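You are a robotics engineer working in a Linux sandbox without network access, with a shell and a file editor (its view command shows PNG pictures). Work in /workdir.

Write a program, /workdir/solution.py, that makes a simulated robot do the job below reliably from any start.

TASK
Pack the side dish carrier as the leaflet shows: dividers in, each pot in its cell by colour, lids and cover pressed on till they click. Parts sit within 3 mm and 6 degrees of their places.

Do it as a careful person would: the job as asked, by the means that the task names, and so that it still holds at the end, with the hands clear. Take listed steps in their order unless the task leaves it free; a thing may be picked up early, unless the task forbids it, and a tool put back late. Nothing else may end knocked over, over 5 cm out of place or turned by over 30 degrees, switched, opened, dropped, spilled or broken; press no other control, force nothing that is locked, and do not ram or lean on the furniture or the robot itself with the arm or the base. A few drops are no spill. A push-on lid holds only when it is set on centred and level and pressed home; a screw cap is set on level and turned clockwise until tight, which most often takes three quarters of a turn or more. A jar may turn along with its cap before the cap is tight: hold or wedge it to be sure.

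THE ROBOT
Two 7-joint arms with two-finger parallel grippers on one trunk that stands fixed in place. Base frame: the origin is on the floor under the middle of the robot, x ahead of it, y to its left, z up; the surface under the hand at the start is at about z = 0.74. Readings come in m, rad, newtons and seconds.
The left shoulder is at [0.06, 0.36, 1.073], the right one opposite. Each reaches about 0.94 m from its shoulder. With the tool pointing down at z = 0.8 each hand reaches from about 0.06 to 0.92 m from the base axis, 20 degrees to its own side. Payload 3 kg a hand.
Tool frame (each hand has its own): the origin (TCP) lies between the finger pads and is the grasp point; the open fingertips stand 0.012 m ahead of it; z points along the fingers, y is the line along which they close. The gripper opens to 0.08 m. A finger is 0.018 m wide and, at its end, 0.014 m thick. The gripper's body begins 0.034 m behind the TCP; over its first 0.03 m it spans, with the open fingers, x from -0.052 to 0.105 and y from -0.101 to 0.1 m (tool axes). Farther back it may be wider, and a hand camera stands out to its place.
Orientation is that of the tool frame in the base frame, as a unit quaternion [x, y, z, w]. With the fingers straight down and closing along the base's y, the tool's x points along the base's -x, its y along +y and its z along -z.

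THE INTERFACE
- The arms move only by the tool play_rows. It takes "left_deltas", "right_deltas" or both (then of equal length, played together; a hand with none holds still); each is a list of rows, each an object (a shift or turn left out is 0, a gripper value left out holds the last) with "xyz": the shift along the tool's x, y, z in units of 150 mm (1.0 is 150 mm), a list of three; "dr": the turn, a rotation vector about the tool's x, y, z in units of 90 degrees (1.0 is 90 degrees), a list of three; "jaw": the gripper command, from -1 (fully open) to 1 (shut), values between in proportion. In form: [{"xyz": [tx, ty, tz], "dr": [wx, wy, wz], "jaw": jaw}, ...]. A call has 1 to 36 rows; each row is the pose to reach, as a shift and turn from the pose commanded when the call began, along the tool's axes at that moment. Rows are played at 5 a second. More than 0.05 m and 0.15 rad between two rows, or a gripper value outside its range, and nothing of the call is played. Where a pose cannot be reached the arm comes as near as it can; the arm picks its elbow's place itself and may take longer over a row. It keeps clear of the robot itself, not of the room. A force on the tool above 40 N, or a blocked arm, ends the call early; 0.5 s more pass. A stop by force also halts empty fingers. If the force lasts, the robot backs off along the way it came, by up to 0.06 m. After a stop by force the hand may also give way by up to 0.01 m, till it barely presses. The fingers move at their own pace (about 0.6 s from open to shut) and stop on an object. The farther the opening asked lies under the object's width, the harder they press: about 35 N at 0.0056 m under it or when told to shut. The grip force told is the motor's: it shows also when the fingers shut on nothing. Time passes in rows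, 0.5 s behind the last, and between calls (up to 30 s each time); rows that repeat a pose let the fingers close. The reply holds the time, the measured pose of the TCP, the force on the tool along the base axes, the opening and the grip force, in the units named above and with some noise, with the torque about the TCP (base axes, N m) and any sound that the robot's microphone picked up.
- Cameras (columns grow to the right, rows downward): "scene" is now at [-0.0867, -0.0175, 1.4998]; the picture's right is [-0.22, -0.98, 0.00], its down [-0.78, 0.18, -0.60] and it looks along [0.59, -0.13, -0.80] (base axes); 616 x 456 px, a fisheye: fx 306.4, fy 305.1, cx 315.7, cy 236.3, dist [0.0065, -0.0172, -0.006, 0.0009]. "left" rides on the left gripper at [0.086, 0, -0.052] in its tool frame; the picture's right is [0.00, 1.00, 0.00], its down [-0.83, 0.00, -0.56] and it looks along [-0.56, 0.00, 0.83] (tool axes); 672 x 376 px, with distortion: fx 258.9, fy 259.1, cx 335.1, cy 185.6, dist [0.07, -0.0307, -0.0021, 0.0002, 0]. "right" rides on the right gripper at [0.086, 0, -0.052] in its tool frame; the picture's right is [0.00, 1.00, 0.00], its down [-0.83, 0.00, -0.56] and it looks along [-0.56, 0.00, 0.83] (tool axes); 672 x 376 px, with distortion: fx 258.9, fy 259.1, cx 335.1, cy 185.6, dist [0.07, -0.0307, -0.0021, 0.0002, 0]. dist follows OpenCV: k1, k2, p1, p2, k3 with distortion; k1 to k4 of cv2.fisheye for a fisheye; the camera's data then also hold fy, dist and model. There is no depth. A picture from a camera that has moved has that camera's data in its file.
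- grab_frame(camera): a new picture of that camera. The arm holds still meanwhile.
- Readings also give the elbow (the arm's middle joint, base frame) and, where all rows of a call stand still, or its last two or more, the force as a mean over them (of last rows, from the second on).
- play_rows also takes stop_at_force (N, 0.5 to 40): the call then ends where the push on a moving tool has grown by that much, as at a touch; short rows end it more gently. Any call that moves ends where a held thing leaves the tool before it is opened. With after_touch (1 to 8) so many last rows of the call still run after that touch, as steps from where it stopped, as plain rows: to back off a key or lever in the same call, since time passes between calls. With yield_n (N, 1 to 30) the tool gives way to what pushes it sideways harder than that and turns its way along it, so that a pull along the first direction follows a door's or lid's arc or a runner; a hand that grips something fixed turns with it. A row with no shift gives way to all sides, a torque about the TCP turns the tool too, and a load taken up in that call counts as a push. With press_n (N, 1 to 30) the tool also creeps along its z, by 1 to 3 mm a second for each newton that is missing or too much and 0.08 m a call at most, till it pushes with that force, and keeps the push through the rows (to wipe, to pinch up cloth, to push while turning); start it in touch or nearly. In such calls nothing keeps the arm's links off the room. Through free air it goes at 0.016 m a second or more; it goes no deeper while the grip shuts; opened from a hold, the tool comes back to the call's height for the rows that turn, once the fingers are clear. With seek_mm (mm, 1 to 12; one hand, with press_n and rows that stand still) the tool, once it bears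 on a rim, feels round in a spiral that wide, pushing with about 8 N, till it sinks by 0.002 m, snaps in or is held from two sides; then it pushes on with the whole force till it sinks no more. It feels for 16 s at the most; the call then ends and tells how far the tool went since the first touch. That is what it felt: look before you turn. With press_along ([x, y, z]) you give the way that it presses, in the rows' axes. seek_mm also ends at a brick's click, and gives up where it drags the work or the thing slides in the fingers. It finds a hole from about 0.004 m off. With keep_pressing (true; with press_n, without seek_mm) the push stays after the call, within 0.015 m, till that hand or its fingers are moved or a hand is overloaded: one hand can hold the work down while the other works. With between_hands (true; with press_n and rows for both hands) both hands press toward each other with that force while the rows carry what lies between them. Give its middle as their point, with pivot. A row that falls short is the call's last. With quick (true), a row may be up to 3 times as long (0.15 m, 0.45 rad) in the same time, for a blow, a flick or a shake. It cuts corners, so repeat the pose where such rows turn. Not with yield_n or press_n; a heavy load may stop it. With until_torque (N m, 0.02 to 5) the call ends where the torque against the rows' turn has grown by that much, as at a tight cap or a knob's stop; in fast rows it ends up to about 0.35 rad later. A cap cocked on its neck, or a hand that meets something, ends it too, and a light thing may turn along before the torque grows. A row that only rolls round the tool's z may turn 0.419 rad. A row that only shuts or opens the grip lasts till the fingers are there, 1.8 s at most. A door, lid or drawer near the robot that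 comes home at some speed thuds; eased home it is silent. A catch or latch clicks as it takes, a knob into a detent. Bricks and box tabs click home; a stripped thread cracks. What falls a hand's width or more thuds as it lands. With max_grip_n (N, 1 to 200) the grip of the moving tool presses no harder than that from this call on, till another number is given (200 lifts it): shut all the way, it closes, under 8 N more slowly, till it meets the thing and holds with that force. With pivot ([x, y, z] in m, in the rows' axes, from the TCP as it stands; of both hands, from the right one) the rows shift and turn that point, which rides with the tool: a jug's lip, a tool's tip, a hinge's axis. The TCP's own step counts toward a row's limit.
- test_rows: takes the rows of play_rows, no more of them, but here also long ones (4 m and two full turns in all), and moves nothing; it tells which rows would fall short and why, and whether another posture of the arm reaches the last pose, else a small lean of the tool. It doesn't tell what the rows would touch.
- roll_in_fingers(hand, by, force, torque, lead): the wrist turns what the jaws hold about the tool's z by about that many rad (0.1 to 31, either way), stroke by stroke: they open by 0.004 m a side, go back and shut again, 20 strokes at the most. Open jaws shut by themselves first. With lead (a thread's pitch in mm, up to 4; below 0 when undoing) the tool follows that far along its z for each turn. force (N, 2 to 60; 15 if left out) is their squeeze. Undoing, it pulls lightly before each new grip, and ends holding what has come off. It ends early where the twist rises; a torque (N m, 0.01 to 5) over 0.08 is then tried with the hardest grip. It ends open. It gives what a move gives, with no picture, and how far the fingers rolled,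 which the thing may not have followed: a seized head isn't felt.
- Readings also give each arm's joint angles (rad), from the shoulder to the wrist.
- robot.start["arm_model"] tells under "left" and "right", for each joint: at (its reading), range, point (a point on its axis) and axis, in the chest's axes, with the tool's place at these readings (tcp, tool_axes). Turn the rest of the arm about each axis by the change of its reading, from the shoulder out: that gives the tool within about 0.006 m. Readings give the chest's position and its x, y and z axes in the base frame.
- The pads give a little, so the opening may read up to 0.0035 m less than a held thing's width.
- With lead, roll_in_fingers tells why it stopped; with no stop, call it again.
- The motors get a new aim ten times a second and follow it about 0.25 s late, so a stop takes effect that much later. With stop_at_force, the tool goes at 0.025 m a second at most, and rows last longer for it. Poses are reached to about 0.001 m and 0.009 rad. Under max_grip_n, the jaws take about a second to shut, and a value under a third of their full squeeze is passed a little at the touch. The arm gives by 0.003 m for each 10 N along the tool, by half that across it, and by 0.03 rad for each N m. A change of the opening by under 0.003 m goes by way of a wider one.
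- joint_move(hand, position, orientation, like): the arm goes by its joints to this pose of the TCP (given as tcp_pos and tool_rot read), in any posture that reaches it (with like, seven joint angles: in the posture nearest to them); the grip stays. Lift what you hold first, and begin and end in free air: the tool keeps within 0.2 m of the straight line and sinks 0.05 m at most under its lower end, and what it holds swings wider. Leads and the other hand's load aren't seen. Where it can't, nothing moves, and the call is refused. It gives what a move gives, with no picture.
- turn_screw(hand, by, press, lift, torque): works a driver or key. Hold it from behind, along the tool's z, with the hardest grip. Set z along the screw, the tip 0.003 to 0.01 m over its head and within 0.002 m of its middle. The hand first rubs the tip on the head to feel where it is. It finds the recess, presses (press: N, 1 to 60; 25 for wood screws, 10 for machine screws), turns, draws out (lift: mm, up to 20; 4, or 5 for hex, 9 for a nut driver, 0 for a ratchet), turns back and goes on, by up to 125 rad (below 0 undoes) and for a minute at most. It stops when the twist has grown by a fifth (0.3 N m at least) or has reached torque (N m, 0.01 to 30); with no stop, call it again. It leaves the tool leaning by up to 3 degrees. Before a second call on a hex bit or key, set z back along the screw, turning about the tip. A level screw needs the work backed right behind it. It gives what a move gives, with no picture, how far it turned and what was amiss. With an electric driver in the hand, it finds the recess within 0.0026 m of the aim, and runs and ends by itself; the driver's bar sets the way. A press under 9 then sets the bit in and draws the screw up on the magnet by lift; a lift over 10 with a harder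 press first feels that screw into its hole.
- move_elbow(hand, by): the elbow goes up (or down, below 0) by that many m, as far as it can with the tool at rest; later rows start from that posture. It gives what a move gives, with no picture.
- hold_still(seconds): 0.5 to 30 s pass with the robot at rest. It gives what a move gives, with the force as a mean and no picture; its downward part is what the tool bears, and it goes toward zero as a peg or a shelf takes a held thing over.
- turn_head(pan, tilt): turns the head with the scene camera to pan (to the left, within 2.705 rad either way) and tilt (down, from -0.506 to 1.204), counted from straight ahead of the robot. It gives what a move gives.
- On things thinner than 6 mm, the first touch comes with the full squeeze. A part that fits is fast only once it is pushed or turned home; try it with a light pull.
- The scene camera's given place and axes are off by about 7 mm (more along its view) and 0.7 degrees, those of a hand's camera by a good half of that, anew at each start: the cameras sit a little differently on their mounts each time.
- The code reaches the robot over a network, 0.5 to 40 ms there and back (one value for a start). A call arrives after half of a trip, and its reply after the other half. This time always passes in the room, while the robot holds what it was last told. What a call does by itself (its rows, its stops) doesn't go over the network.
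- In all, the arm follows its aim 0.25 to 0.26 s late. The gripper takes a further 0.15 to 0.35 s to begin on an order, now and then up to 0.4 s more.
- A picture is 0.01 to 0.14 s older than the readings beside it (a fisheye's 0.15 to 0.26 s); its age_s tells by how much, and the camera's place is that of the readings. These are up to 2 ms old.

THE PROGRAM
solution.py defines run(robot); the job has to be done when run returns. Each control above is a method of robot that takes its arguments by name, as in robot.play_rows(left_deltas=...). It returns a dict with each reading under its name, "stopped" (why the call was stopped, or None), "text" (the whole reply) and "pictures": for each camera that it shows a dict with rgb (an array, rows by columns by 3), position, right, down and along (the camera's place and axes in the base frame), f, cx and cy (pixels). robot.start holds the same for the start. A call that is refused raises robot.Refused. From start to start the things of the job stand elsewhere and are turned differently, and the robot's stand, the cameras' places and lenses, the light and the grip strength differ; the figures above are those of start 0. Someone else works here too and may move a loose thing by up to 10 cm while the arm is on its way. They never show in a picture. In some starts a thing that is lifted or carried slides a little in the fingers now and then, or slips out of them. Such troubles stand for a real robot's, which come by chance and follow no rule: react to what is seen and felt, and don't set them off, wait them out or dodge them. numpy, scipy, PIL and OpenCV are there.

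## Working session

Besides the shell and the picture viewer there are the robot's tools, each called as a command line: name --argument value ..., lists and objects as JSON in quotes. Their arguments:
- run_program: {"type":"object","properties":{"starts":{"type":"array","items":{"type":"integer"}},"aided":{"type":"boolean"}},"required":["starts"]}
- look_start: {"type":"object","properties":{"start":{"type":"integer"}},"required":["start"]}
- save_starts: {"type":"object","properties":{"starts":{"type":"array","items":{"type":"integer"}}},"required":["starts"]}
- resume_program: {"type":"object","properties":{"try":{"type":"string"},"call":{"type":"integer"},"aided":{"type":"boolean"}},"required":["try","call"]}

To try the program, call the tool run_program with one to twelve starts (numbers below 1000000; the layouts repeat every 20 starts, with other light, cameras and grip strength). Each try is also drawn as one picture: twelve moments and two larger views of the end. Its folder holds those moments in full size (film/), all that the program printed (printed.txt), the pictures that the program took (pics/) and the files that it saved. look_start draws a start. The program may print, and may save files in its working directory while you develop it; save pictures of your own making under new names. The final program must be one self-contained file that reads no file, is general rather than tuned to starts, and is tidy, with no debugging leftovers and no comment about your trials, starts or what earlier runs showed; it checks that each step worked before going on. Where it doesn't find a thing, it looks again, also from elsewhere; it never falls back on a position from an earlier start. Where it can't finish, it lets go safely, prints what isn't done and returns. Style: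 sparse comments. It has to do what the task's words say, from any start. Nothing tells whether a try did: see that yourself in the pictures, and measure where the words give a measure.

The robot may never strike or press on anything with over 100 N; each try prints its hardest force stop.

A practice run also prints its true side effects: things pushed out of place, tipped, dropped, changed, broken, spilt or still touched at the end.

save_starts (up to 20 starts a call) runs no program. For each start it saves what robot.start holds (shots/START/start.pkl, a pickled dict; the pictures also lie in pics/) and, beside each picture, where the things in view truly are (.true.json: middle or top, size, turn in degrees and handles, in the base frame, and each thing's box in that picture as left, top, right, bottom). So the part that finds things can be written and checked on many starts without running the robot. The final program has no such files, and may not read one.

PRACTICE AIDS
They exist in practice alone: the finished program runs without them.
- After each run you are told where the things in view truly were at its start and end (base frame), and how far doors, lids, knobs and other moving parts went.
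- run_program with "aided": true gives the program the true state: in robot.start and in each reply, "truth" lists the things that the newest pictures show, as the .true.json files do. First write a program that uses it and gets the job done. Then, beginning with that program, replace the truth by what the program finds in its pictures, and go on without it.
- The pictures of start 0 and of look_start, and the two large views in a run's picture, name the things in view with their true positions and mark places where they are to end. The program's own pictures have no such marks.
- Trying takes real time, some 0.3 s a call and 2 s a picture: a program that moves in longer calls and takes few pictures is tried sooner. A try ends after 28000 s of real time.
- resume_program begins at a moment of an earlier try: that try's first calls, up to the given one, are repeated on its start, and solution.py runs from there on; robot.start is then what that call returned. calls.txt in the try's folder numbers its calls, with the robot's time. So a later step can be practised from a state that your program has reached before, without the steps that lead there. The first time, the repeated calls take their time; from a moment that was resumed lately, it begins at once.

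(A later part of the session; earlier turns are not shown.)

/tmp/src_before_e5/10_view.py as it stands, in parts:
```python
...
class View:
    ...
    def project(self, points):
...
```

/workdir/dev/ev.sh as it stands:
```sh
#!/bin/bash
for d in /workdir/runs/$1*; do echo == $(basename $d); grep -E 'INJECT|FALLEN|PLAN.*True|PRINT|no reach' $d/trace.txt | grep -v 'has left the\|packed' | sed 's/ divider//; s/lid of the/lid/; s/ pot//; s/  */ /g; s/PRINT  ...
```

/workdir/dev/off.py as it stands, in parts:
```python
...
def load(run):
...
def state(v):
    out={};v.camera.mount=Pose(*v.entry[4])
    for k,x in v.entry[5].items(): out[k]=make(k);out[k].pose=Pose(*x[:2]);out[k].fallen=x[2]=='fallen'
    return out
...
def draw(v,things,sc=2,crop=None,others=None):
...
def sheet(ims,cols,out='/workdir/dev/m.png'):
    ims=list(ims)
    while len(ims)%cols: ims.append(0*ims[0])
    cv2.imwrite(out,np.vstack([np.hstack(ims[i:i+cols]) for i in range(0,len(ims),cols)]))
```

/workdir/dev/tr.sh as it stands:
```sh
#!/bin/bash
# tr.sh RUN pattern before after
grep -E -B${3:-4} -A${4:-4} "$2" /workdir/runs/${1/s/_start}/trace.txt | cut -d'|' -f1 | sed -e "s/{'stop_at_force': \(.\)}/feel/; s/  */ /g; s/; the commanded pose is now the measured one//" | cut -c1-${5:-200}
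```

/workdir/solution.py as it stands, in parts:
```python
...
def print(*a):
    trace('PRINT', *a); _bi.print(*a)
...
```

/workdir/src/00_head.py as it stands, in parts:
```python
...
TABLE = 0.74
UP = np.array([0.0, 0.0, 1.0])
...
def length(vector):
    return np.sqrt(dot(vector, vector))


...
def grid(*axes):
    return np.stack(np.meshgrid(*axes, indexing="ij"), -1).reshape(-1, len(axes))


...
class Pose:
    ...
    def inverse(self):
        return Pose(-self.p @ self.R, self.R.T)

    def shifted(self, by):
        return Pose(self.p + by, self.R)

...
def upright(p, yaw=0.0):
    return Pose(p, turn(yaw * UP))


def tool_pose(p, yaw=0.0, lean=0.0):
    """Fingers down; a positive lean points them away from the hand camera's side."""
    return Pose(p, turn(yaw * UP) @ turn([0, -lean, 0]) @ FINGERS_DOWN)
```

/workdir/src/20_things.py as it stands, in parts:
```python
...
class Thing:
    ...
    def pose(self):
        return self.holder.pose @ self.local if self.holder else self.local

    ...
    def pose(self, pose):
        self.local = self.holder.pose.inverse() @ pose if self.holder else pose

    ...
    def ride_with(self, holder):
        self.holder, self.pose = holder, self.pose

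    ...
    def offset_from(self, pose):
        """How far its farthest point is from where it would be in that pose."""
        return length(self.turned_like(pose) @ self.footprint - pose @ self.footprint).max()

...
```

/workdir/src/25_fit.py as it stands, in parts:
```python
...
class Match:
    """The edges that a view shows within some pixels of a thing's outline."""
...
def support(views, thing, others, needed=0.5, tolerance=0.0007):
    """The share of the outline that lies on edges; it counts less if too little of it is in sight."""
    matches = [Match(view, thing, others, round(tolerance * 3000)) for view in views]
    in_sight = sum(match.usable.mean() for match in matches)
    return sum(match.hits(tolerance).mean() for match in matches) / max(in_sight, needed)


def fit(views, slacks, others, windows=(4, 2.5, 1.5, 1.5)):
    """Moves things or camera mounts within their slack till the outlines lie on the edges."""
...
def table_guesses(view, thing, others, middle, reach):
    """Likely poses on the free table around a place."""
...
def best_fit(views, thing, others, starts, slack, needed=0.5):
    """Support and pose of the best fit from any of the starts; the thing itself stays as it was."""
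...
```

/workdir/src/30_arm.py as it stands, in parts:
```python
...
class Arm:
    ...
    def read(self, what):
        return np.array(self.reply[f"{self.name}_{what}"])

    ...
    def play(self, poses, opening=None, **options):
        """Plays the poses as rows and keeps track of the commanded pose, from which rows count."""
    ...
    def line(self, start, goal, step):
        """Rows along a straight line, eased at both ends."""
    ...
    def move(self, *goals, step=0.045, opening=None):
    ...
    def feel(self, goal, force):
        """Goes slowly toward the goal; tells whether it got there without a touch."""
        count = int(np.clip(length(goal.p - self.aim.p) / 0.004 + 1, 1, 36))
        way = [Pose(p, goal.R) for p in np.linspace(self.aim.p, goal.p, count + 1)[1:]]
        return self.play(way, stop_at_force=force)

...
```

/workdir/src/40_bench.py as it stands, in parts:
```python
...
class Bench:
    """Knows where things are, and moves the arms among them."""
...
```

```bash
cd /workdir && sed -n 60,72p runs/017_start8/calls.txt && sed -n 60,100p dev/hooks.py && cat dev/off.py dev/mock.py dev/t15.py dev/sub.py dev/build.sh
```

```text
60 111.4 s play_rows
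61 114.2 s play_rows
62 117.0 s play_rows
63 117.0 s grab_frame
64 120.2 s play_rows
65 120.2 s grab_frame
66 123.5 s play_rows
67 123.5 s grab_frame
68 131.9 s play_rows
69 133.3 s play_rows
70 137.3 s play_rows
71 137.3 s grab_frame
72 139.6 s play_rows
        r = f(self, thing, views, *a, **k)
        trace(f'{name} {thing.name} {r} {s0:.2f}->{support(views, thing, oth, .25):.2f} {ex} at {thing.pose.p} y{thing.pose.yaw:.3f} moved {thing.offset_from(p0)*1000:.1f} {_err(thing)} {_time.process_time()-t0:.0f}s')
        return r
    setattr(cls, name, g)
_wrap(Bench, 'detect'); _wrap(Bench, 'track'); _wrap(Packer, 'check_grip')
_sg = Bench.seems_gone
def _sg2(self, thing, views, share=0.4):
    r = _sg(self, thing, views, share)
    if r or share != 0.4:
        M = [Match(v, thing, self.known, 6) for v in views]; u = sum(m.usable.mean() for m in M)
        trace(f'gone? {thing.name} {r} sight {u:.2f} share {sum(m.hits(.0025).mean() for m in M)/(u+1e-9):.2f}')
    return r
Bench.seems_gone = _sg2
_init, _plan, _insp = Packer.__init__, Packer.plan, Packer.inspect
def _init2(self, robot):
    _init(self, robot); _P.append(self)
def _plan2(self, part, *a):
    t0 = _time.process_time(); r = _plan(self, part, *a)
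    g = r[1]
    trace('PLAN', part.name, r[0].name, f'cost {g.cost:.1f} {_mm(g.pose.p)} {turn_vector(g.pose.R@FINGERS_DOWN).round(2)} open {g.opening:.3f} makeshift {g.makeshift} yaw {r[2]:.2f} {_time.process_time()-t0:.0f}s')
    return r
def _insp2(self, arm, part, *a):
    r = _insp(self, arm, part, *a); parts = self.lids if part is self.lids[-1] else [part]
    trace('INSPECT', [(p.name, bool(p.done), round(float(p.offset_from(self.seat(p))) * 1000, 1)) for p in parts])
    return r
Packer.__init__, Packer.plan, Packer.inspect = _init2, _plan2, _insp2
_sf = Bench.search_fallen
def _sf2(self, part, views, middle):
    t0, p0 = _time.process_time(), part.pose
    r = _sf(self, part, views, middle)
    if r: part.pose = r
    trace(f'FALLEN {part.name} {bool(r)} pics {[v.index for v in views]} s {support(views, part, self.known, 1.2):.2f} at {part.pose @ part.middle} {_err(part)} {_time.process_time()-t0:.0f}s')
    for v in views: _LOG[v.index][5][part.name] = (part.pose.p, part.pose.R, 'fallen')
    part.pose = p0
    return r
Bench.search_fallen = _sf2
_reaches = Arm.reaches
def _reaches2(self, *g):
    r = _reaches(self, *g)
    if not r: trace('  no reach', g[-1].p, g[-1].R[:, 2])
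    return r
import glob,pickle,json,time,sys
for f in sorted(glob.glob('/workdir/src/*.py')): exec(compile(open(f).read(),f,'exec'))
np.set_printoptions(suppress=True,linewidth=220,precision=2)
def load(run):
    run=glob.glob(f'/workdir/runs/{run}')[0]; n=int(run.split('start')[1].split('_')[0])
    try: S=pickle.load(open(run+'/start.pkl','rb'))
    except FileNotFoundError: S=pickle.load(open(f'/workdir/shots/{n}/start.pkl','rb'))
    L=pickle.load(open(run+'/log.pkl','rb'))
    cams={h:Camera(S['pictures'][h],Pose(S[h+'_tcp_pos'],turn(turn_vector(np.transpose(S['chest axes'])@np.transpose(S['arm_model'][h]['tool_axes']))))) for h in('left','right')}
    class Views(list):
        def __getitem__(s,i):
            v=list.__getitem__(s,i)
            if v is None:
                e=L[i]
                if e[1]['rgb'].ndim<3: e[1]['rgb']=cv2.imdecode(e[1]['rgb'],1)
                v=s[i]=View(e[1],cams[e[0]]);v.hand=e[0];v.tool=v.nominal@LENS.inverse();v.entry=e
                v.hide_fingers(v.tool,e[2].get(e[0]+'_gripper_width',0.08))
            return v
    return Views([None]*len(L)),cams,n
COL=['red','green','yellow','black','white','blue']
def make(nm):
    t=Lid(Pot('red',Pose())) if nm.startswith('lid') else Pan('pan') if nm=='pan' else Divider(nm,Pose(),.0995 if 'long' in nm else .0655,([-.034,.034],[0],np.linspace(.022,.03,3)) if 'long' in nm else ([0],[0],np.linspace(.004,.012,3))) if 'divider' in nm else Cover('cover',Pose()) if 'cover' in nm else Leaflet(nm) if 'leaf' in nm else Pot(nm.split()[0],Pose())
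    t.name=nm;t.found=True;return t
def state(v):
    out={};v.camera.mount=Pose(*v.entry[4])
    for k,x in v.entry[5].items(): out[k]=make(k);out[k].pose=Pose(*x[:2]);out[k].fallen=x[2]=='fallen'
    return out
def truth(n):
    T=json.load(open(f'/workdir/shots/{n%20}/pics/000_scene.true.json'))['things'];out=[]
    for t in T:
        nm=t['name']
        th=make('pan' if 'pan' in nm else nm if 'pot' not in nm else 'lid' if 'lid' in nm else COL[[k in nm for k in('kimchi','spinach','radish','black','sprout','seaweed')].index(True)]+' pot')
        th.pose=upright([*t['centre'][:2],TABLE+th.rest],np.radians(t.get('yaw') or 0));th.true=th.pose;out.append(th)
    return out
def draw(v,things,sc=2,crop=None,others=None):
    im=v.picture['rgb'][...,::-1].copy(); im[v.clear==0]=im[v.clear==0]*[1,.7,1]
    im=cv2.resize(im,None,fx=sc,fy=sc,interpolation=cv2.INTER_CUBIC)
    for t in things:
        m=Match(v,t,things if others is None else others,1.5)
        for u,w,o in zip(v.project(m.points),m.weights,m.offsets):
            if abs(u).max()<2000: cv2.circle(im,tuple(map(int,np.round(((u+.5)*sc-.5)*16))),14,(0,255,0) if w>.3 and abs(o)<1.2 else (255,0,255),-1,cv2.LINE_AA,4)
    if crop is not None:
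        u=v.project(crop[0]);w,h=crop[1:];im=cv2.getRectSubPix(im,(int(w*sc),int(h*sc)),(float(round(u[0]*sc)),float(round(u[1]*sc))))
    return np.ascontiguousarray(im[::-1,::-1])
def sheet(ims,cols,out='/workdir/dev/m.png'):
    ims=list(ims)
    while len(ims)%cols: ims.append(0*ims[0])
    cv2.imwrite(out,np.vstack([np.hstack(ims[i:i+cols]) for i in range(0,len(ims),cols)]))
"""control flow and planning on a logged state, with perfect perception: RUN:first_picture:name"""
from off import *
class Robot:
    class Refused(Exception): pass
    def __init__(s,S): s.start=S;s.r={k:v for k,v in S.items()};s.r['stopped']=None;s.log=False
    def play_rows(s,**k):
        h='left' if 'left_deltas' in k else 'right';rows=k[h+'_deltas'];r=s.r=dict(s.r);assert len(rows)<=36
        a=[x for x in P.arms if x.name==h][0];last=Pose()
        for w in rows:
            q=Pose(np.array(w['xyz'])*.15,turn(np.array(w['dr'])*np.pi/2));d=last.inverse()@q;last=q
            assert length(d.p)<.05 and length(turn_vector(d.R))<.15
            if 'jaw' in w: r[h+'_gripper_width']=a.grasp.width-.0005 if w['jaw']==1 else (1-w['jaw'])*.04
        p=a.aim@last;r[h+'_tcp_pos']=p.p;r[h+'_tool_rot']=Rotation.from_matrix(p.R).as_quat();r['heard']='snap' if 'press_n' in k else ''
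        if s.log and len(rows)>4: print('   ',h[0],len(rows),p.p*1000,'z',p.R[:,2],'x',p.R[:,0])
        return r
    def test_rows(s,**k): assert len(list(k.values())[0])<=36;return dict(text='')
for a in sys.argv[1:]:
    run,i,name=a.split(':');name=name.replace('_',' ');i=int(i)
    if name[0]=='L': name=f'lid of the {name[1:]} pot'
    V=load(run.replace('s','_start'))[0];vs=[V[i+k] for k in range(3)];S0=state(V[13]);S=state(vs[0])
    R=Robot(pickle.load(open(f"../runs/{run.replace('s','_start')}/start.pkl",'rb')));P=Packer(R)
    for t in P.things:
        if t.name in S: t.found_at(S[t.name].pose);t.done=vs[0].entry[5][t.name][2] not in(None,'fallen')
    P.spots=[S0[t.name].pose.p for t in P.parts[3:]]
    t,=[t for t in P.things if t.name==name];t.missed=True;t.done=False
    pose=[P.search_fallen(t,vs,np.mean([v.pose@(.29*UP) for v in vs],0)[:2])]
    def find(self,x):
        if x is t:
            if not pose: print('   released at tilt',np.degrees(x.pose.tilt).round())
            x.fallen=bool(pose);x.ride_with(None);x.pose=pose.pop() if pose else upright(x.pose.p).at_height(TABLE)
        x.missed=False
    Bench.find=find;Arm.look=lambda s:vs[0];Bench.track=Bench.seems_gone=Bench.notice_changes=lambda *a,**k:False;Packer.check_grip=lambda *a:True
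    print(a);R.log=len(sys.argv)<3
    for k in range(6):
        t0=time.time()
        try: P.bring(t);g=P.busy.grasp;print(f'  {P.busy.name} cost {g.cost:.1f} makeshift {g.makeshift} done {t.done} {time.time()-t0:.0f}s')
        except (Lost,Trouble) as e: print('  ',repr(e),f'{time.time()-t0:.0f}s');break
        if t.done: break
"""search_fallen on logged look-arounds: RUN:first_picture:name"""
from off import *
NM=dict(red='kimchi', green='spinach', yellow='radish', black='black', white='sprout', blue='seaweed',left='short',right='short')
ims=[];C={}
for a in sys.argv[1:]:
    run,i,name=a.split(':');name=name.replace('_',' ');i=int(i)
    if name[0]=='L': name=f'lid of the {name[1:]} pot'
    if run not in C: C[run]=load(run.replace('s','_start'))[0]
    V=C[run];vs=[V[i+k] for k in range(3)];S=state(vs[0]);t=S[name]
    for x in S.values(): x.missed=x is t
    B=Bench.__new__(Bench);B.things=list(S.values());key=NM.get(name.split()[0],name.split()[0])
    place=np.mean([v.pose@(.29*UP) for v in vs],0)[:2]
    T=[x for v in vs for x in v.entry[6] or [] if key in x['name']]
    tr=max(T,key=lambda x:min([1]+[length(o.pose@o.middle-x['centre']) for o in S.values() if o is not t and type(o) is type(t) and o.radius==t.radius])) if T else dict(centre=np.zeros(3),tilt=None)
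    out=f"{a} tilt {tr['tilt']}:"
    for k in range(3):
        t0=time.time();p0=t.pose;p=B.search_fallen(t,vs,place)
        if p: t.pose=p;out+=f" e{length(p@(t.solids[-1][4]/2*UP)-tr['centre'])*1000:.1f} t{np.degrees(p.tilt):.0f} s{support(vs,t,B.known,1.2):.2f} |"
        else: out+=' None |'
        if k==2: ims+=[draw(vs[1],[t],1.6,(t.pose@t.middle if p or not T else np.array(tr['centre']),170,130),B.known)]
        t.pose=p0
    print(out,f'{time.time()-t0:.0f}s')
sheet(ims,min(5,len(ims)))
def sub(f,*pairs):
    import glob
    f,=glob.glob('/workdir/src/'+f+'*') or [f]
    s=open(f).read()
    for a,b in zip(pairs[::2],pairs[1::2]):
        if isinstance(a,tuple):
            assert s.count(a[0])==1,(f,a[0],s.count(a[0]))
            i=s.index(a[0]);j=s.index(a[1],i+len(a[0])) if a[1] else len(s);s=s[:i]+b+s[j:]
            continue
        assert s.count(a)==1,(f,a,s.count(a))
        s=s.replace(a,b)
    open(f,'w').write(s)
#!/bin/bash
cd /workdir
if [ -z "$1" ]; then cat src/*.py dev/hooks.py > solution.py; elif [ "$1" = final ]; then cat src/*.py > solution.py; else (cat src/*.py dev/hooks.py dev/inject.py; echo "_CHANCE, _UPTO = $1") > solution.py; fi
python -c "exec(open('/workdir/solution.py').read())" && wc -l solution.py
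```

```bash
cd /workdir && (cat src/00_head.py src/10_view.py src/20_things.py src/30_arm.py; cat <<'E'
def run(robot):
    a = Arm.__new__(Arm)
    a.robot, a.name, a.reply, a.side = robot, 'left', robot.start, 1
    a.shoulder = np.array([0.06, 0.36, 1.073]); a.aim = a.pose; a.doubt = np.array([1., 1.])
    a.held, a.grasp, a.sounds, a.pressed = None, None, "", False
    def say(w): print(w, a.reply['clock'], a.pose.p, a.reply['left_wrist_force'], a.reply['stopped'], a.sounds)
    def truth(w):
        r = robot.grab_frame(camera='left')
        print(w, [(x['name'], x['centre'], x.get('yaw'), x.get('size')) for x in r['truth'] if 'short' in x['name'] or 'pan' in x['name'] or 'rack' in x['name']])
    t = tool_pose([0.598, -0.017, TABLE + 0.003 + 0.012], 0.0)
    a.move(t.shifted(0.08 * UP), t.shifted(0.015 * UP), opening=0.04); say('over'); truth('before')
    a.feel(t.shifted(-0.004 * UP), 3); say('touch')
    a.pressed = True
    a.play([a.aim] * 3 + a.line(a.aim, a.aim.shifted([0, 0.05, 0]), 0.005), press_n=6); say('dragged'); truth('after')
    a.pressed = True
    a.play([a.aim] * 3 + a.line(a.aim, a.aim.shifted([0, -0.09, 0]), 0.008), press_n=12); say('dragged'); truth('after')
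    a.move(a.aim.shifted(0.1 * UP)); truth('end')
E
) > solution.py && python -c "exec(open('/workdir/solution.py').read())" && echo ok
```

```text
ok
```

resume_program --try "017_start8" --call 67 --aided true

```text
start 8: the program ran to its end; ended at 141 s after 10 calls; force stops 0; side effects: none; picture: runs/018_start8/film.png
truly, at the start (base frame, m): carrier pan middle [0.505, -0.02, 0.753], turned -90.0 degrees; long divider middle [0.687, -0.03, 0.762], turned -89.0 degrees; short divider middle [0.627, -0.031, 0.762], turned -89.0 degrees; short divider middle [0.657, -0.031, 0.762], turned -89.0 degrees; kimchi pot middle [0.345, 0.214, 0.763], turned -169.0 degrees; spinach pot middle [0.658, 0.15, 0.763], turned 0.0 degrees; pickled radish pot middle [0.631, 0.231, 0.763], turned 119.0 degrees; black bean pot middle [0.421, 0.151, 0.763], turned -174.0 degrees; bean sprout pot middle [0.631, 0.362, 0.763], turned -20.0 degrees; seaweed pot middle [0.53, 0.211, 0.763], turned 146.0 degrees; pot lid middle [0.324, 0.088, 0.751], turned 67.0 degrees; pot lid middle [0.355, -0.009, 0.751], turned 113.0 degrees; pot lid middle [0.352, -0.147, 0.751], turned 81.0 degrees; pot lid middle [0.439, -0.196, 0.751], turned 83.0 degrees; pot lid middle [0.549, -0.196, 0.751], turned 93.0 degrees; pot lid middle [0.694, -0.198, 0.751], turned -82.0 degrees
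truly, at the end (base frame, m): carrier pan middle [0.505, -0.02, 0.753], turned -90.0 degrees; long divider middle [0.505, -0.019, 0.761], turned -90.0 degrees; short divider middle [0.601, -0.061, 0.741], turned -90.0 degrees; short divider middle [0.661, -0.032, 0.762], turned -90.0 degrees; kimchi pot middle [0.345, 0.214, 0.763], turned -169.0 degrees; spinach pot middle [0.658, 0.15, 0.763], turned 0.0 degrees; pickled radish pot middle [0.631, 0.231, 0.763], turned 119.0 degrees; black bean pot middle [0.421, 0.151, 0.763], turned -174.0 degrees; bean sprout pot middle [0.631, 0.362, 0.763], turned -20.0 degrees; seaweed pot middle [0.53, 0.211, 0.763], turned 146.0 degrees; pot lid middle [0.324, 0.088, 0.751], turned 67.0 degrees; pot lid middle [0.355, -0.009, 0.751], turned 113.0 degrees; pot lid middle [0.352, -0.147, 0.751], turned 81.0 degrees; pot lid middle [0.439, -0.196, 0.751], turned 83.0 degrees; pot lid middle [0.549, -0.196, 0.751], turned 93.0 degrees; pot lid middle [0.694, -0.198, 0.751], turned -82.0 degrees
over 129.6 [ 0.5973 -0.0173  0.7717] [0.4, -0.1, 0.8] None 
before [('carrier pan', [0.505, -0.02, 0.753], -90.0, [0.217, 0.149, 0.026]), ('short divider', [0.597, -0.017, 0.741], -89.0, [0.131, 0.003, 0.034]), ('short divider', [0.657, -0.031, 0.762], -89.0, [0.131, 0.003, 0.034])]
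touch 131.3 [ 0.5989 -0.0154  0.7553] [-0.1, -0.2, -0.1] stopped in row 5 (left hand): the force on the tool changed by as much as was asked; the commanded pose now lies on the row's line, as far along as the tool got 
dragged 135.1 [0.5993 0.0335 0.7553] [-0.3, -2.8, 7.4] None 
after [('carrier pan', [0.505, -0.02, 0.753], -90.0, [0.217, 0.149, 0.026]), ('short divider', [0.599, 0.018, 0.741], -90.0, [0.131, 0.003, 0.034]), ('short divider', [0.658, -0.03, 0.762], -90.0, [0.131, 0.003, 0.034])]
dragged 139.1 [ 0.6006 -0.0534  0.7552] [0.4, 2.8, 11.8] None 
after [('carrier pan', [0.505, -0.02, 0.753], -90.0, [0.217, 0.149, 0.026]), ('short divider', [0.601, -0.06, 0.741], -90.0, [0.131, 0.003, 0.034]), ('short divider', [0.661, -0.032, 0.762], -90.0, [0.131, 0.003, 0.034])]
end [('carrier pan', [0.505, -0.02, 0.753], -90.0, [0.217, 0.149, 0.026]), ('short divider', [0.601, -0.061, 0.741], -90.0, [0.131, 0.003, 0.034]), ('short divider', [0.661, -0.032, 0.762], -90.0, [0.131, 0.003, 0.034])]
```

```bash
cd /workdir/dev && ls ../runs | tr '\n' ' '; echo; for r in 008 009 010 011 013 014; do ./ev.sh $r 2>/dev/null | grep -E '==|short|long' | cut -c1-110; done
```

```text
002_start1 003_start0 004_start0 005_start0 006_start1 006_start2 007_start1 007_start11 007_start12 007_start17 007_start2 007_start3 007_start7 007_start9 008_start3 008_start8 008_start9 009_start0 009_start3 009_start8 009_start9 010_start14 010_start2 010_start6 010_start9 011_start1 011_start10 011_start2 011_start3 011_start4 011_start5 011_start7 011_start8 012_start21 012_start24 012_start27 012_start30 013_start2 013_start3 013_start5 013_start8 014_start2 014_start3 014_start5 014_start8 015_start2 015_start3 015_start5 015_start8 016_start40 016_start46 016_start49 016_start51 016_start52 016_start53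 016_start54 016_start55 016_start56 016_start57 016_start58 016_start59 017_start2 017_start3 017_start5 017_start8 018_start8 
== 008_start3
== 008_start8
== 008_start9
== 009_start0
== 009_start3
== 009_start8
== 009_start9
== 010_start14
PRINT The right short has slid by 6 mm in the fingers.
== 010_start2
== 010_start6
== 010_start9
== 011_start1
== 011_start10
PRINT The long sits 6 mm off in the fingers.
== 011_start2
== 011_start3
== 011_start4
!: the right short stopped 28 mm over its seat.
PRINT The right short sits 24 mm off in the fingers.
== 011_start5
== 011_start7
== 011_start8
== 013_start2
INJECT long
FALLEN long False @15 s 0.05 err[-32.8 2.3 55.5] tilt 0/72 2s
PRINT SKIP long the long divider is nowhere to be seen
INJECT left short
FALLEN left short False @26 s 0.05 err[-6.3 1.7 96.6] tilt 0/0 2s
PRINT The left short sits 4 mm off in the fingers.
INJECT right short
== 013_start3
INJECT long
FALLEN long True @15 s 0.98 err[-0.1 0.2 0.8] tilt 93/94 2s
PLAN long right cost 9.9 [87.5 13. 17. ] [-0. 2.22 2.22]
!: the fingers shut to 4 mm on the long.
FALLEN long True @21 s 0.99 err[-0.1 -0.2 1.1] tilt 104/100 2s
PRINT SKIP long no hand can take the long divider to its place
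INJECT left short
FALLEN left short True @26 s 0.82 err[ 0.4 -0.1 -0.1] tilt 100/97 2s
PRINT SKIP left short no hand can take the left short divider to its place
INJECT right short
FALLEN right short True @31 s 0.65 err[0.1 0.1 0.8] tilt 103/99 2s
PLAN right short right cost 11.7 [35.3 15.3 17. ] [ 0.31 -2.06 -2.06]
!: the right short is not where it was.
FALLEN right short True @38 s 0.63 err[23. 24.1 -3.5] tilt 82/97 2s
PRINT SKIP right short the right short divider is nowhere to be seen
== 013_start5
INJECT long
FALLEN long True @15 s 0.94 err[-0.1 -0.2 0.7] tilt 7/7 2s
INJECT left short
FALLEN left short True @24 s 0.57 err[3.9 1.3 0.2] tilt 14/0 2s
INJECT right short
== 013_start8
INJECT long
FALLEN long True @15 s 0.85 err[-1.5 -0.4 1.9] tilt 42/43 2s
!: the fingers shut to 8 mm on the long.
FALLEN long True @21 s 0.86 err[ 0.5 0.5 -0.5] tilt 44/43 2s
PRINT SKIP long no hand can take the long divider to its place
PRINT The left short has moved.
!: the fingers shut to 0 mm on the left short.
FALLEN left short True @28 s 0.83 err[ 0.6 -1.5 1.1] tilt 171/9 2s
PRINT SKIP left short no hand can take the left short divider to its place
INJECT right short
FALLEN right short True @33 s 0.74 err[2.8 0.6 1.6] tilt 159/9 2s
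PRINT SKIP right short no hand can take the right short divider to its place
== 014_start2
== 014_start3
== 014_start5
== 014_start8
```

```bash
cd /workdir/dev && cat > t22.py <<'E'
from off import *
ims=[]
for a in sys.argv[1:]:
    r,i,key=a.split(':');V=load(r.replace('s','_start'))[0]
    for k in (1,2):
        v=V[int(i)+k];S=state(v)
        c=np.mean([V[int(i)+j].pose@(.29*UP) for j in range(3)],0)
        im=draw(v,[],1.5,(c,260,190));cv2.putText(im,a,(3,12),0,.4,(0,255,255),1);ims.append(im)
sheet(ims,4)
E
python t22.py 013s2:15:long 013s3:15:long 013s3:26:s 013s5:15:long 013s8:15:long 013s8:33:s
```

```text
(no output)
```

View /workdir/dev/m.png

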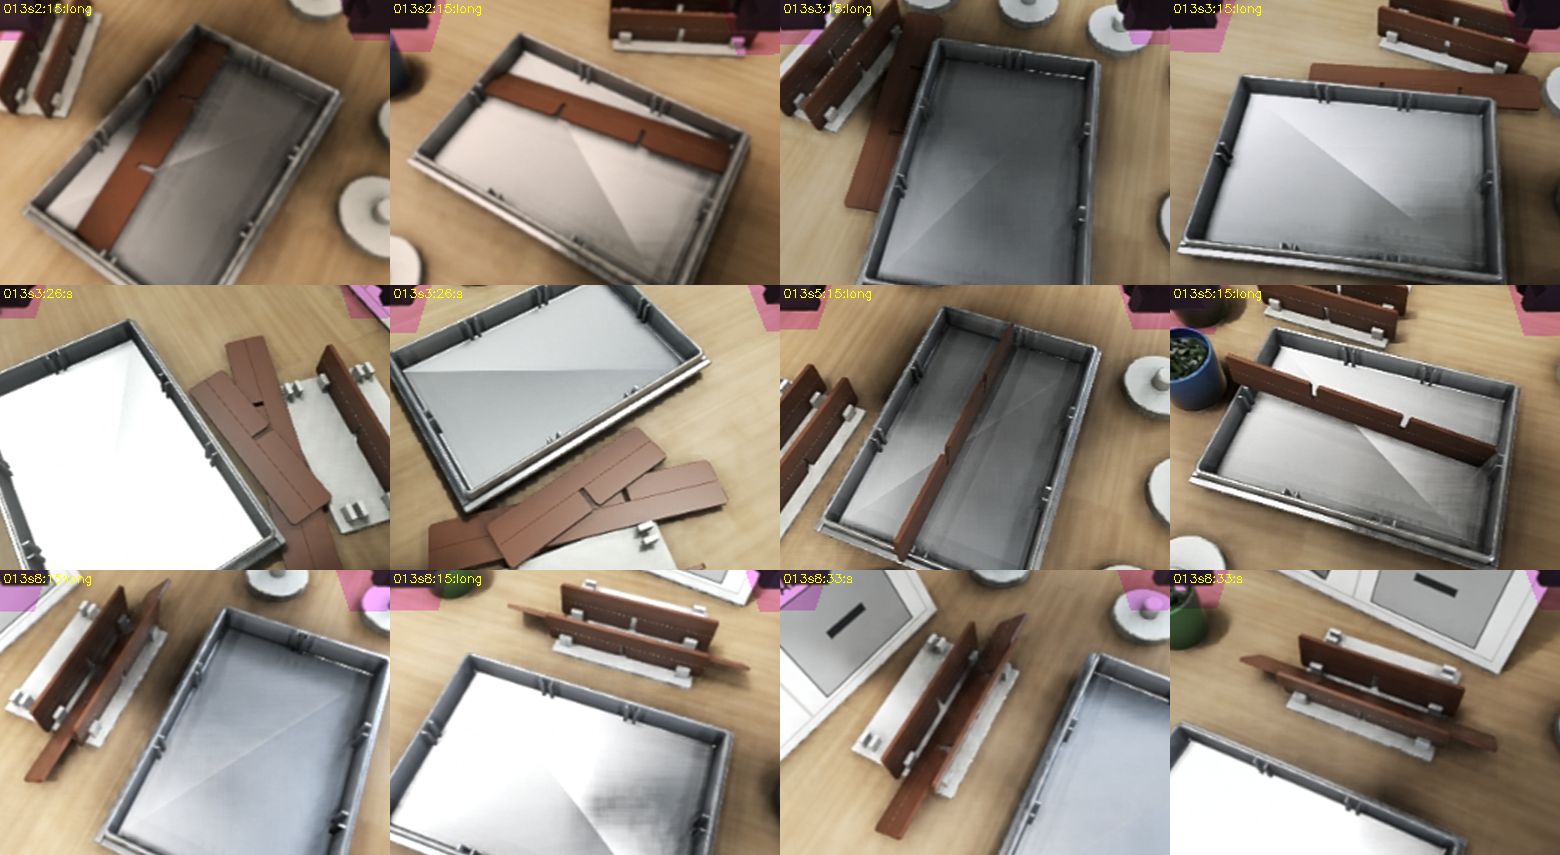

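```bash
cd /workdir/dev && grep -l "divider.*makeshift True" ../runs/*/trace.txt; ./tr.sh 013s3 'PLAN long divider right cost 9.9' 0 9 170;  ./tr.sh 013s3 'PLAN right short divider right cost 11.7' 0 9 170; ./tr.sh 013s8 'shut to 8 mm' 6 0 170; cat > t23.py <<'E'
from off import *
V=load('017_start8')[0];S=state(V[14]);D=[S[k] for k in S if 'divider' in k]
P=upright([*np.mean([d.pose.p for d in D],0)[:2],TABLE],D[0].pose.yaw);print([P.inverse()@d.pose.p*1000 for d in D])
ims=[]
for i in (20,23):
    v=V[i];state(v);sc=2 if i==20 else 6
    im=cv2.resize(v.picture['rgb'][...,::-1],None,fx=sc,fy=sc,interpolation=cv2.INTER_CUBIC)
    def box(c,h):
        g=grid(*[[-1,1]]*3);u=(v.project(P@(g*h+c))+.5)*sc
        for a in range(8):
            for b in range(a):
                if abs(g[a]-g[b]).sum()==2: cv2.line(im,tuple(map(int,u[a])),tuple(map(int,u[b])),(0,255,0),1)
    box([0,0,.0025],[.055,.039,.0025])
    for x in(-.044,.044):
        for y in(-.03,0,.03): box([x,y,.011],[.004,.006,.006])
    u=v.project(P@[0,0,0.] )*sc if i==23 else np.array([400,150])*sc
    ims.append(cv2.getRectSubPix(im,(800,600),tuple(map(float,u)))[::-1,::-1])
sheet(ims,2)
E
python t23.py
```

```text
../runs/013_start3/trace.txt
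PLAN long divider right cost 9.9 [87.5 13. 17. ] [-0. 2.22 2.22] open 0.052 makeshift True yaw 3.14 0s
 #57 t119.1 r n16 [ 0.5597 -0.1438 0.8099] y1.72 e[0.7 0.7 0.5] [ 3 1 -2] F[0.2, -0.5, 0.2] w0.0519 
 #58 t122.6 r n14 [ 0.5615 -0.1455 0.7603] y1.72 e[ 1.2 -0.4 4.9] [ 2 -1 -2] F[-0.3, -0.1, -0.9] w0.0519 feel TOUCH 
 #59 t124.3 r n3 [ 0.5617 -0.1456 0.7606] y1.72 e[ 0.2 -0.1 0.3] [ 3 1 -7] F[2.7, -0.4, -0.1] w0.0041 {'max_grip_n': 30} 
PRINT Trying again: the fingers shut to 4 mm on the long divider.
 #60 t126.1 r n2 [ 0.5605 -0.1453 0.7601] y1.72 e[-1.1 0.3 -0.4] [-4 -1 -2] F[-1.4, 0.5, 0.9] w0.0517 
 #61 t127.4 r n4 [ 0.5604 -0.1459 0.7893] y1.72 e[-0.8 -0.4 -1. ] [-4 2 -4] F[0.7, 0.2, -0.3] w0.0516 
 #62 t130.1 r n11 [ 0.6113 -0.0891 0.9521] y2.54 e[-0.1 -0.6 -2.5] [-1 4 1] F[-0.1, -1.2, 0.4] w0.0796 
 #63 picture 21 right
 #64 t133.3 r n13 [ 0.5344 -0.105 0.9549] y1.04 e[-0.5 0.8 0.3] [ 2 -4 1] F[0.1, -0.2, 0.2] w0.0796 
PLAN right short divider right cost 11.7 [35.3 15.3 17. ] [ 0.31 -2.06 -2.06] open 0.052 makeshift True yaw 3.14 0s
 #110 t224.2 r n18 [ 0.4613 -0.05 0.8181] y0.51 e[ 0.5 0.1 -0.2] [ 3 0 -1] F[-0.1, -1.2, 0.2] w0.052 
 #111 t227.5 r n14 [ 0.4636 -0.0621 0.7662] y0.51 e[-0.9 -0. 0.4] [3 0 1] F[-0.2, -0.3, -0.1] w0.052 feel 
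 #112 t229.1 r n3 [ 0.4636 -0.0621 0.7662] y0.51 e[-0.6 -0. 0.3] [3 0 1] F[0.3, -0.3, 0.1] w0.0324 {'max_grip_n': 30} 
 #113 t230.4 r n4 [ 0.4644 -0.0628 0.7817] y0.51 e[ 0.4 -0.7 0.7] [3 0 1] F[0.5, -1.2, -0.4] w0.0324 
 #114 t233.1 r n11 [0.4632 0.0041 0.9298] y0.00 e[ 0.3 0.7 -0.8] [2 1 2] F[0.0, 0.0, -1.2] w0.0324 
 #115 t237.8 l n21 [0.5284 0.1858 1.0126] y-2.52 e[-0.1 1.2 -1.1] [4 2 0] F[-0.3, 0.0, -0.1] w0.0497 
 #116 t239.6 l n6 [0.5522 0.1084 1.0169] y-3.14 e[-0.9 0.2 0.2] [ 2 3 -2] F[0.1, -0.2, -0.7] w0.0497 
 #117 t241.5 l n7 [0.5542 0.0421 0.9502] y-3.14 e[1.1 0.9 0.8] [ 2 1 -1] F[-0.3, 0.0, 1.1] w0.0497 
 #118 t243.4 l n7 [0.553 0.0237 0.9318] y-3.14 e[-0.2 0.2 0.1] [ 2 1 -1] F[0.0, -0.4, 0.3] w0.0497 feel 
FALLEN long divider True pics [18, 19, 20] s 0.86 at [ 0.6368 -0.0274 0.7583] err[-0.2 -0.4 0.3] tilt 43/43 2s
PLAN long divider left cost 2.7 [ 0. 0. 36.] [-0.16 0. 0. ] open 0.013 makeshift False yaw 3.14 0s
 #55 t111.9 l n14 [ 0.6059 -0.029 0.7978] y-1.56 e[-1.4 -1.2 0.6] [ 1 -1 -3] F[0.1, -0.5, -0.1] w0.0127 
 #56 t114.9 r n12 [ 0.4239 -0.1804 0.9637] y1.10 e[1.3 1.2 0.8] [2 1 4] F[0.0, 0.2, 0.5] w0.0802 
 #57 t117.5 l n8 [ 0.6245 -0.0274 0.7728] y-1.56 e[0.6 0.2 0.6] [ 1 0 -4] F[-0.5, -0.5, -0.7] w0.0132 feel TOUCH 
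 #58 t118.6 l n3 [ 0.6278 -0.0276 0.776 ] y-1.56 e[-0.7 -0.3 0. ] [ 2 4 -1] F[-0.5, 0.5, 0.4] w0.0078 {'max_grip_n': 30} 
PRINT Trying again: the fingers shut to 8 mm on the long divider.
[array([ 0.11, 29.95,  5.  ]), array([ -0.02, -29.97,   5.  ]), array([-0.09,  0.02,  5.  ])]
```

View /workdir/dev/m.png

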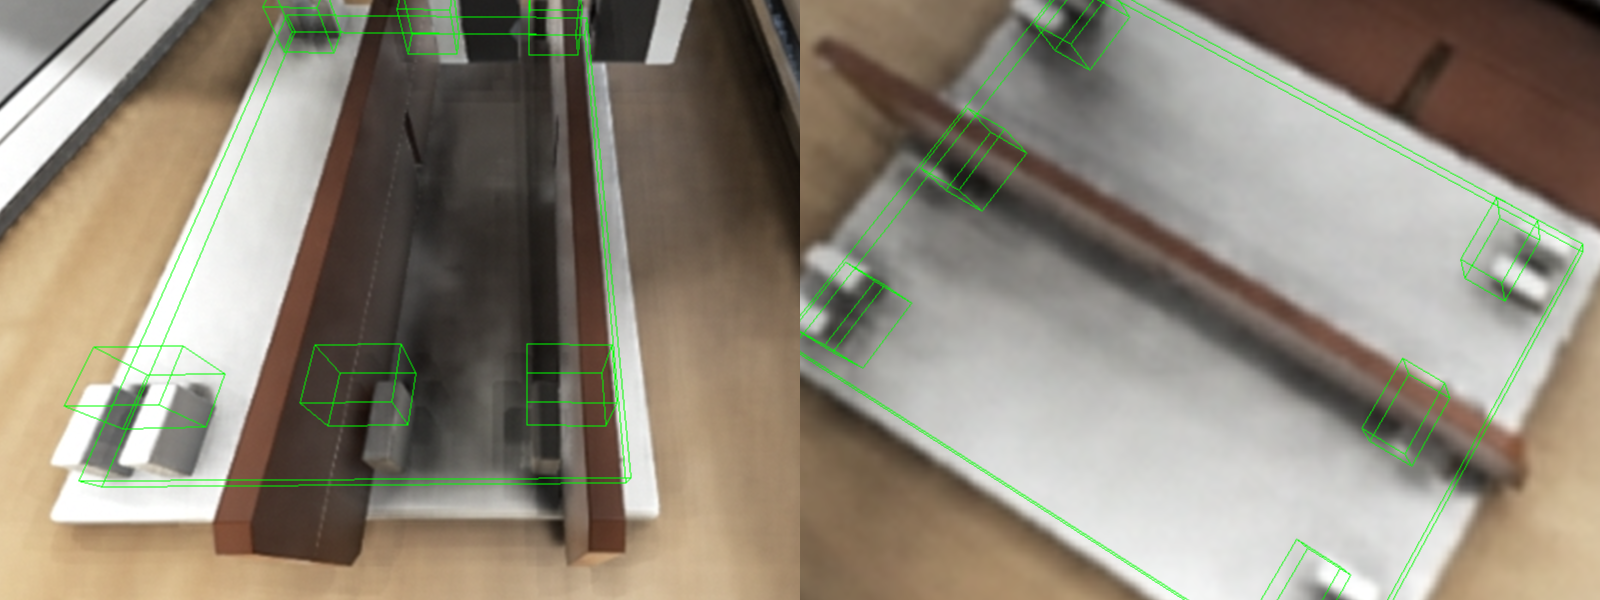

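```bash
cd /workdir/dev && cat > t24.py <<'E'
from off import *
V=load('017_start8')[0];vs=[V[i] for i in(108,109,110)];S=state(vs[0]);E=vs[0].entry[5]
print({k:x[2] for k,x in E.items()})
for k,x in E.items():
    if x[2] in S: S[k].ride_with(S[x[2]])
B=Bench.__new__(Bench);B.things=list(S.values());t=S['pan']
for v in vs:
    G=table_guesses(v,t,B.known,(.55,-.08),.6)
    print([(g.p.round(3).tolist(),round(g.yaw,2),round(best_fit(vs,t,B.known,[g],t.level_slack,.65)[0],2)) for g in G], Match(v,t,B.known,2).usable.mean())
sheet([draw(v,[t],.8,None,B.known) for v in vs],3)
E
python t24.py
```

```text
{'pan': None, 'leaflet': None, 'long divider': 'pan', 'left short divider': None, 'right short divider': 'pan', 'red pot': 'lid of the red pot', 'green pot': 'lid of the green pot', 'yellow pot': 'lid of the yellow pot', 'black pot': 'lid of the black pot', 'white pot': 'lid of the white pot', 'blue pot': 'lid of the blue pot', 'lid of the red pot': 'pan', 'lid of the green pot': 'pan', 'lid of the yellow pot': 'pan', 'lid of the black pot': 'pan', 'lid of the white pot': 'pan', 'lid of the blue pot': 'pan', 'cover': 'right'}
[([0.48, 0.01, 0.74], np.float64(-0.0), np.float64(0.58)), ([0.51, -0.01, 0.74], np.float64(1.55), np.float64(0.53)), ([0.56, 0.0, 0.74], np.float64(2.76), np.float64(0.2)), ([0.51, 0.04, 0.74], np.float64(1.66), np.float64(0.34))] 0.3541666666666667
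[([0.51, 0.0, 0.74], np.float64(1.66), np.float64(0.54)), ([0.51, 0.03, 0.74], np.float64(1.66), np.float64(0.35)), ([0.56, 0.0, 0.74], np.float64(2.65), np.float64(0.17)), ([0.72, 0.0, 0.74], np.float64(-0.0), np.float64(0.33))] 0.3958333333333333
[([0.5, 0.0, 0.74], np.float64(1.44), np.float64(0.54)), ([0.48, 0.02, 0.74], np.float64(-0.0), np.float64(0.59)), ([0.51, 0.03, 0.74], np.float64(1.55), np.float64(0.34)), ([0.72, -0.02, 0.74], np.float64(0.11), np.float64(0.5))] 0.5416666666666666
```

View /workdir/dev/m.png

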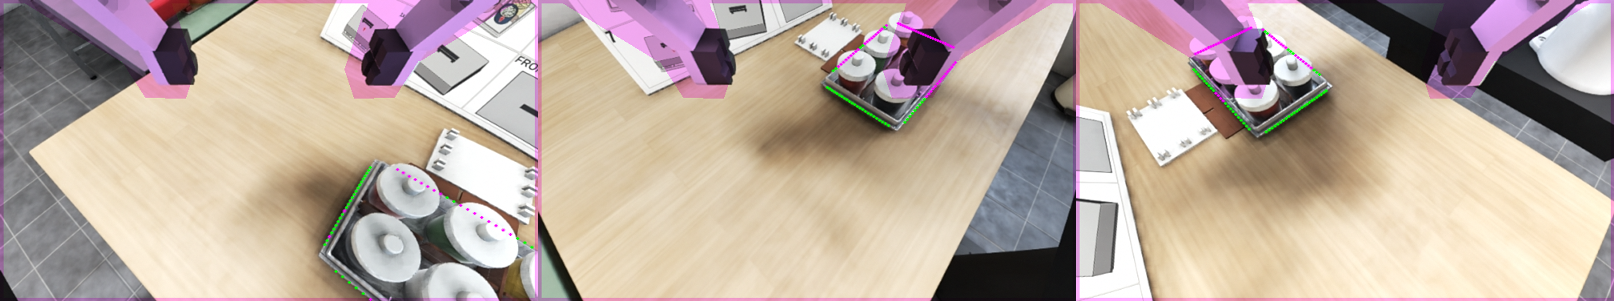

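```bash
cd /workdir/dev && cat > t24.py <<'E'
from off import *
def bf(views, thing, others, start, slack, W):
    before=thing.local;thing.pose=start;fit(views,{thing:slack},others,W);r=support(views,thing,others,.65),thing.offset_from(before);thing.local=before;return r
for r,I in (('017_start8',(108,60)),('017_start5',(97,102,61)),('017_start2',(53,69,93,109))):
  V=load(r)[0]
  for i in I:
    vs=[V[i+k] for k in range(3)];S=state(vs[0]);E=vs[0].entry[5]
    for k,x in E.items():
        if x[2] in S: S[k].ride_with(S[x[2]])
    B=Bench.__new__(Bench);B.things=list(S.values());t=S['pan']
    G=sum([table_guesses(v,t,B.known,(.55,-.08),.6) for v in vs],[])
    place=np.mean([v.pose@(.29*UP) for v in vs],0)
    print(r,i,'aim off',round(length((place-t.pose.p)[:2]),2),end=' ')
    for W in ((6,4,2.5,1.5,1.5),(20,12,6,4,2.5,1.5,1.5)):
        R=[bf(vs,t,B.known,g,t.level_slack,W) for g in G]
        print('| good',sum(o<.003 for s,o in R),'%.2f'%max([0]+[s for s,o in R if o<.003]),'bad %.2f'%max([0]+[s for s,o in R if o>.003]),end=' ')
    print()
E
python t24.py
```

```text
017_start8 108 aim off 0.22 | good 0 0.00 bad 0.59 | good 3 0.92 bad 0.59 
017_start8 60 aim off 0.03 | good 3 0.92 bad 0.54 | good 3 0.92 bad 0.54 
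017_start5 97 aim off 0.03 | good 3 1.00 bad 0.60 | good 4 0.99 bad 0.60 
017_start5 102 aim off 0.02 | good 3 0.99 bad 0.48 | good 3 0.99 bad 0.58 
017_start5 61 aim off 0.08 | good 3 0.93 bad 0.62 | good 3 0.93 bad 0.59 
017_start2 53 aim off 0.07 | good 3 0.93 bad 0.48 | good 3 0.93 bad 0.56 
017_start2 69 aim off 0.03 | good 3 0.95 bad 0.57 | good 3 0.95 bad 0.57 
017_start2 93 aim off 0.21 | good 1 0.89 bad 0.68 | good 0 0.00 bad 0.67 
017_start2 109 aim off 0.16 | good 3 0.97 bad 0.72 | good 3 0.97 bad 0.72 
```

```bash
cd /workdir/dev && ./tr.sh 017s5 'INJECT cover' 0 40 150 | grep -v ' picture \| n1[0-9] '; ./tr.sh 017s3 'INJECT cover' 0 60 150 | grep -v '^ #'; ./tr.sh 017s5 'INJECT lid of the blue' 0 14 150 | grep -v ' picture '
```

```text
INJECT cover row 11 [ 0.592 -0.3627 0.9111]
 #449 t808.4 r n2 [ 0.5828 -0.3089 0.9103] y-0.12 e[-1. -1.1 -0.4] [-2 -4 -1] F[-0.7, -0.4, -0.4] w0.0 
PRINT Trying again: the cover has left the fingers.
 #450 t809.7 r n2 [ 0.5828 -0.3089 0.9103] y-0.12 e[-0.6 -0.7 -0.3] [-2 -3 -1] F[0.4, 0.6, -0.5] w0.0452 
 #451 t811.0 r n4 [ 0.5836 -0.3079 0.9407] y-0.12 e[0.4 0.5 0.2] [-2 -3 -1] F[-0.5, 0.4, -0.2] w0.0452 
 #453 t816.3 r n8 [ 0.5495 -0.2633 0.9569] y-0.91 e[0.9 0.7 2.3] [-4 0 -2] F[-0.1, 0.5, -0.7] w0.08 
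detect cover True 0.05->1.00 at [ 0.5915 -0.3535 0.74 ] y2.685 moved 129.1 0s
PLAN cover right cost 0.0 [ 0. 0. 76.] [0. 0. 0.] open 0.045 makeshift False yaw 3.14 0s
 #459 t827.8 r n21 [ 0.5618 -0.3397 0.9731] y-0.46 e[ 0.1 -0.9 -0.8] [-2 -2 -2] F[0.0, -0.9, 0.3] w0.08 
track cover None 0.99->0.99 fit 0.99 [-0.4 -0.3 0. ] [0 0 0] at [ 0.5915 -0.3535 0.74 ] y-0.456 moved 0.0 0s
 #461 t829.4 r n5 [ 0.5932 -0.3511 0.846 ] y-0.46 e[1.7 2.4 0. ] [-1 2 -2] F[0.0, 0.5, -0.9] w0.0452 
 #463 t834.7 r n8 [ 0.5913 -0.3539 0.8161] y-0.46 e[-0.2 -0.4 0.1] [-2 0 -2] F[-0.3, 0.0, 0.9] w0.0452 feel 
gone? cover False sight 0.42 share 1.00
 #465 t839.0 r n3 [ 0.5912 -0.3536 0.8161] y-0.46 e[-0.3 0. 0.1] [-2 0 -2] F[-0.3, -0.2, -0.6] w0.014 {'max_grip_n': 7} 
 #466 t839.9 r n2 [ 0.5912 -0.3537 0.8161] y-0.46 e[-0.2 -0.1 0.1] [-2 0 -1] F[-4.6, 1.5, 7.5] w0.0139 {'max_grip_n': 60} 
 #467 t841.2 r n4 [ 0.5917 -0.3543 0.8304] y-0.46 e[ 0.3 -0.7 -0.7] [-2 0 1] F[0.1, 0.3, -2.3] w0.0136 
 #468 t846.0 r n21 [ 0.5561 -0.0723 0.9118] y1.56 e[ 0.6 -0.8 0.9] [ 0 -3 -4] F[-0.4, -0.4, -3.0] w0.0136 
 #469 t847.3 r n4 [ 0.5555 -0.0693 0.8996] y1.57 e[ 0.2 0.3 -0.5] [ 1 -1 -2] F[0.6, 0.3, -3.1] w0.0136 
gone? pan False sight 0.53 share 0.98
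check_grip cover True 0.56->0.56 fit 0.51 [-2.3 0. -0.2] [0 0 0] at [ 0.5556 -0.069 0.8235] y1.571 moved 0.0 0s
 #472 t848.9 r n3 [ 0.5556 -0.0695 0.8924] y1.57 e[0.3 0.1 0.3] [ 1 -1 -2] F[-0.4, -0.7, -2.3] w0.0136 
 #474 t854.4 r n5 [ 0.555 -0.0696 0.8316] y1.57 e[ 0.1 0.1 -0.1] [ 1 -4 -2] F[-4.2, -3.4, 10.8] w0.0137 {'press_n': 15} 
 #475 t856.1 r n2 [ 0.555 -0.0697 0.8317] y1.57 e[ 0. -0.1 0.1] [ 1 -1 -2] F[0.7, 0.1, 0.5] w0.0397 
 #476 t857.5 r n4 [ 0.5548 -0.0693 0.8556] y1.57 e[-0.2 0.4 -6.1] [ 1 -4 -2] F[0.5, 0.0, 0.8] w0.0397 
 #477 t859.0 r n5 [ 0.5541 -0.0624 0.9598] y1.57 e[-1.2 -1.4 0.3] [7 3 1] F[-0.1, -1.0, -0.4] w0.0794 
track cover None 0.96->0.96 fit 0.96 [-0.2 0.2 -0. ] [ 0 0 -2] at [ 0.5551 -0.0692 0.756 ] y-1.572 moved 0.8 0s
INJECT cover row 13 [ 0.4574 -0.1516 0.9111]
PRINT Trying again: the cover has left the fingers.
detect cover False 0.00->0.00 at [ 0.4529 -0.0686 0.8329] y1.523 moved 0.0 2s
FALLEN cover True pics [88, 89, 90] s 0.95 at [ 0.4468 -0.1504 0.7987] 4s
PLAN cover right cost 0.0 [ 0. 0. 76.] [0. 0. 0.] open 0.045 makeshift False yaw 3.14 0s
detect pan False 0.00->0.00 at [ 0.4522 -0.0229 0.74 ] y1.697 moved 0.0 err[0.2 0.1 0. ] tilt 0/0 3s
detect pan False 0.00->0.00 at [ 0.4522 -0.0229 0.74 ] y1.697 moved 0.0 err[0.2 0.1 0. ] tilt 0/0 3s
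detect pan True 0.94->0.93 at [ 0.4524 -0.0233 0.74 ] y1.695 moved 0.7 err[ 0.4 -0.3 0. ] tilt 0/0 1s
gone? pan False sight 0.35 share 0.84
check_grip cover True 0.98->0.98 fit 0.98 [-2. -0. -0.4] [0 0 0] at [ 0.4531 -0.0233 0.8235] y1.690 moved 0.0 0s
track cover None 0.99->0.99 fit 0.99 [0.1 0.4 0. ] [ 0 0 -5] at [ 0.4525 -0.0229 0.756 ] y-1.452 moved 1.1 0s
INSPECT [('cover', True, 1.1)]
INJECT lid of the blue pot row 4 [ 0.4371 -0.1642 0.8281]
 #410 t746.5 r n8 [ 0.5049 -0.1425 0.8309] y0.26 e[-1.8 -0.2 -0.9] [-3 6 -3] F[-0.2, -0.2, -0.7] w0.0225 
 #411 t748.2 r n2 [ 0.5052 -0.1424 0.831 ] y0.26 e[-0.9 -0.1 -0.5] [-2 3 -3] F[-0.4, 0.3, 0.4] w0.0001 
PRINT Trying again: the lid of the blue pot has left the fingers.
 #412 t749.5 r n2 [ 0.5052 -0.1424 0.8311] y0.26 e[-0.7 -0. -0.3] [-2 3 -3] F[-0.1, 0.3, -0.2] w0.0453 
 #413 t750.8 r n4 [ 0.5056 -0.1416 0.8611] y0.26 e[-0.2 0.8 -0.2] [-4 3 -3] F[-0.3, 0.3, 0.4] w0.0453 
 #414 t753.0 r n8 [ 0.4571 -0.1115 0.9553] y-0.55 e[1.3 1.1 0.7] [-1 0 0] F[0.1, 0.0, -0.8] w0.08 
 #416 t756.2 r n13 [ 0.4721 -0.1888 0.955 ] y0.96 e[0.4 0.7 0.4] [ 3 -2 2] F[-0.3, 0.2, 0.1] w0.08 
 #418 t759.4 r n13 [ 0.5497 -0.1807 0.956 ] y2.46 e[ 0.2 -1.7 1.4] [-1 5 1] F[-0.1, 0.2, 0.2] w0.08 
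detect lid of the blue pot True 0.14->1.00 at [ 0.4325 -0.1655 0.74 ] y-0.000 moved 100.7 err[-0.5 0.5 0.5] tilt 0/0 0s
 #420 t761.1 r n5 [ 0.5339 -0.0957 0.9393] y2.22 e[0.4 1.1 0.1] [ 3 -4 2] F[-0.3, 0.4, -0.6] w0.08 
```

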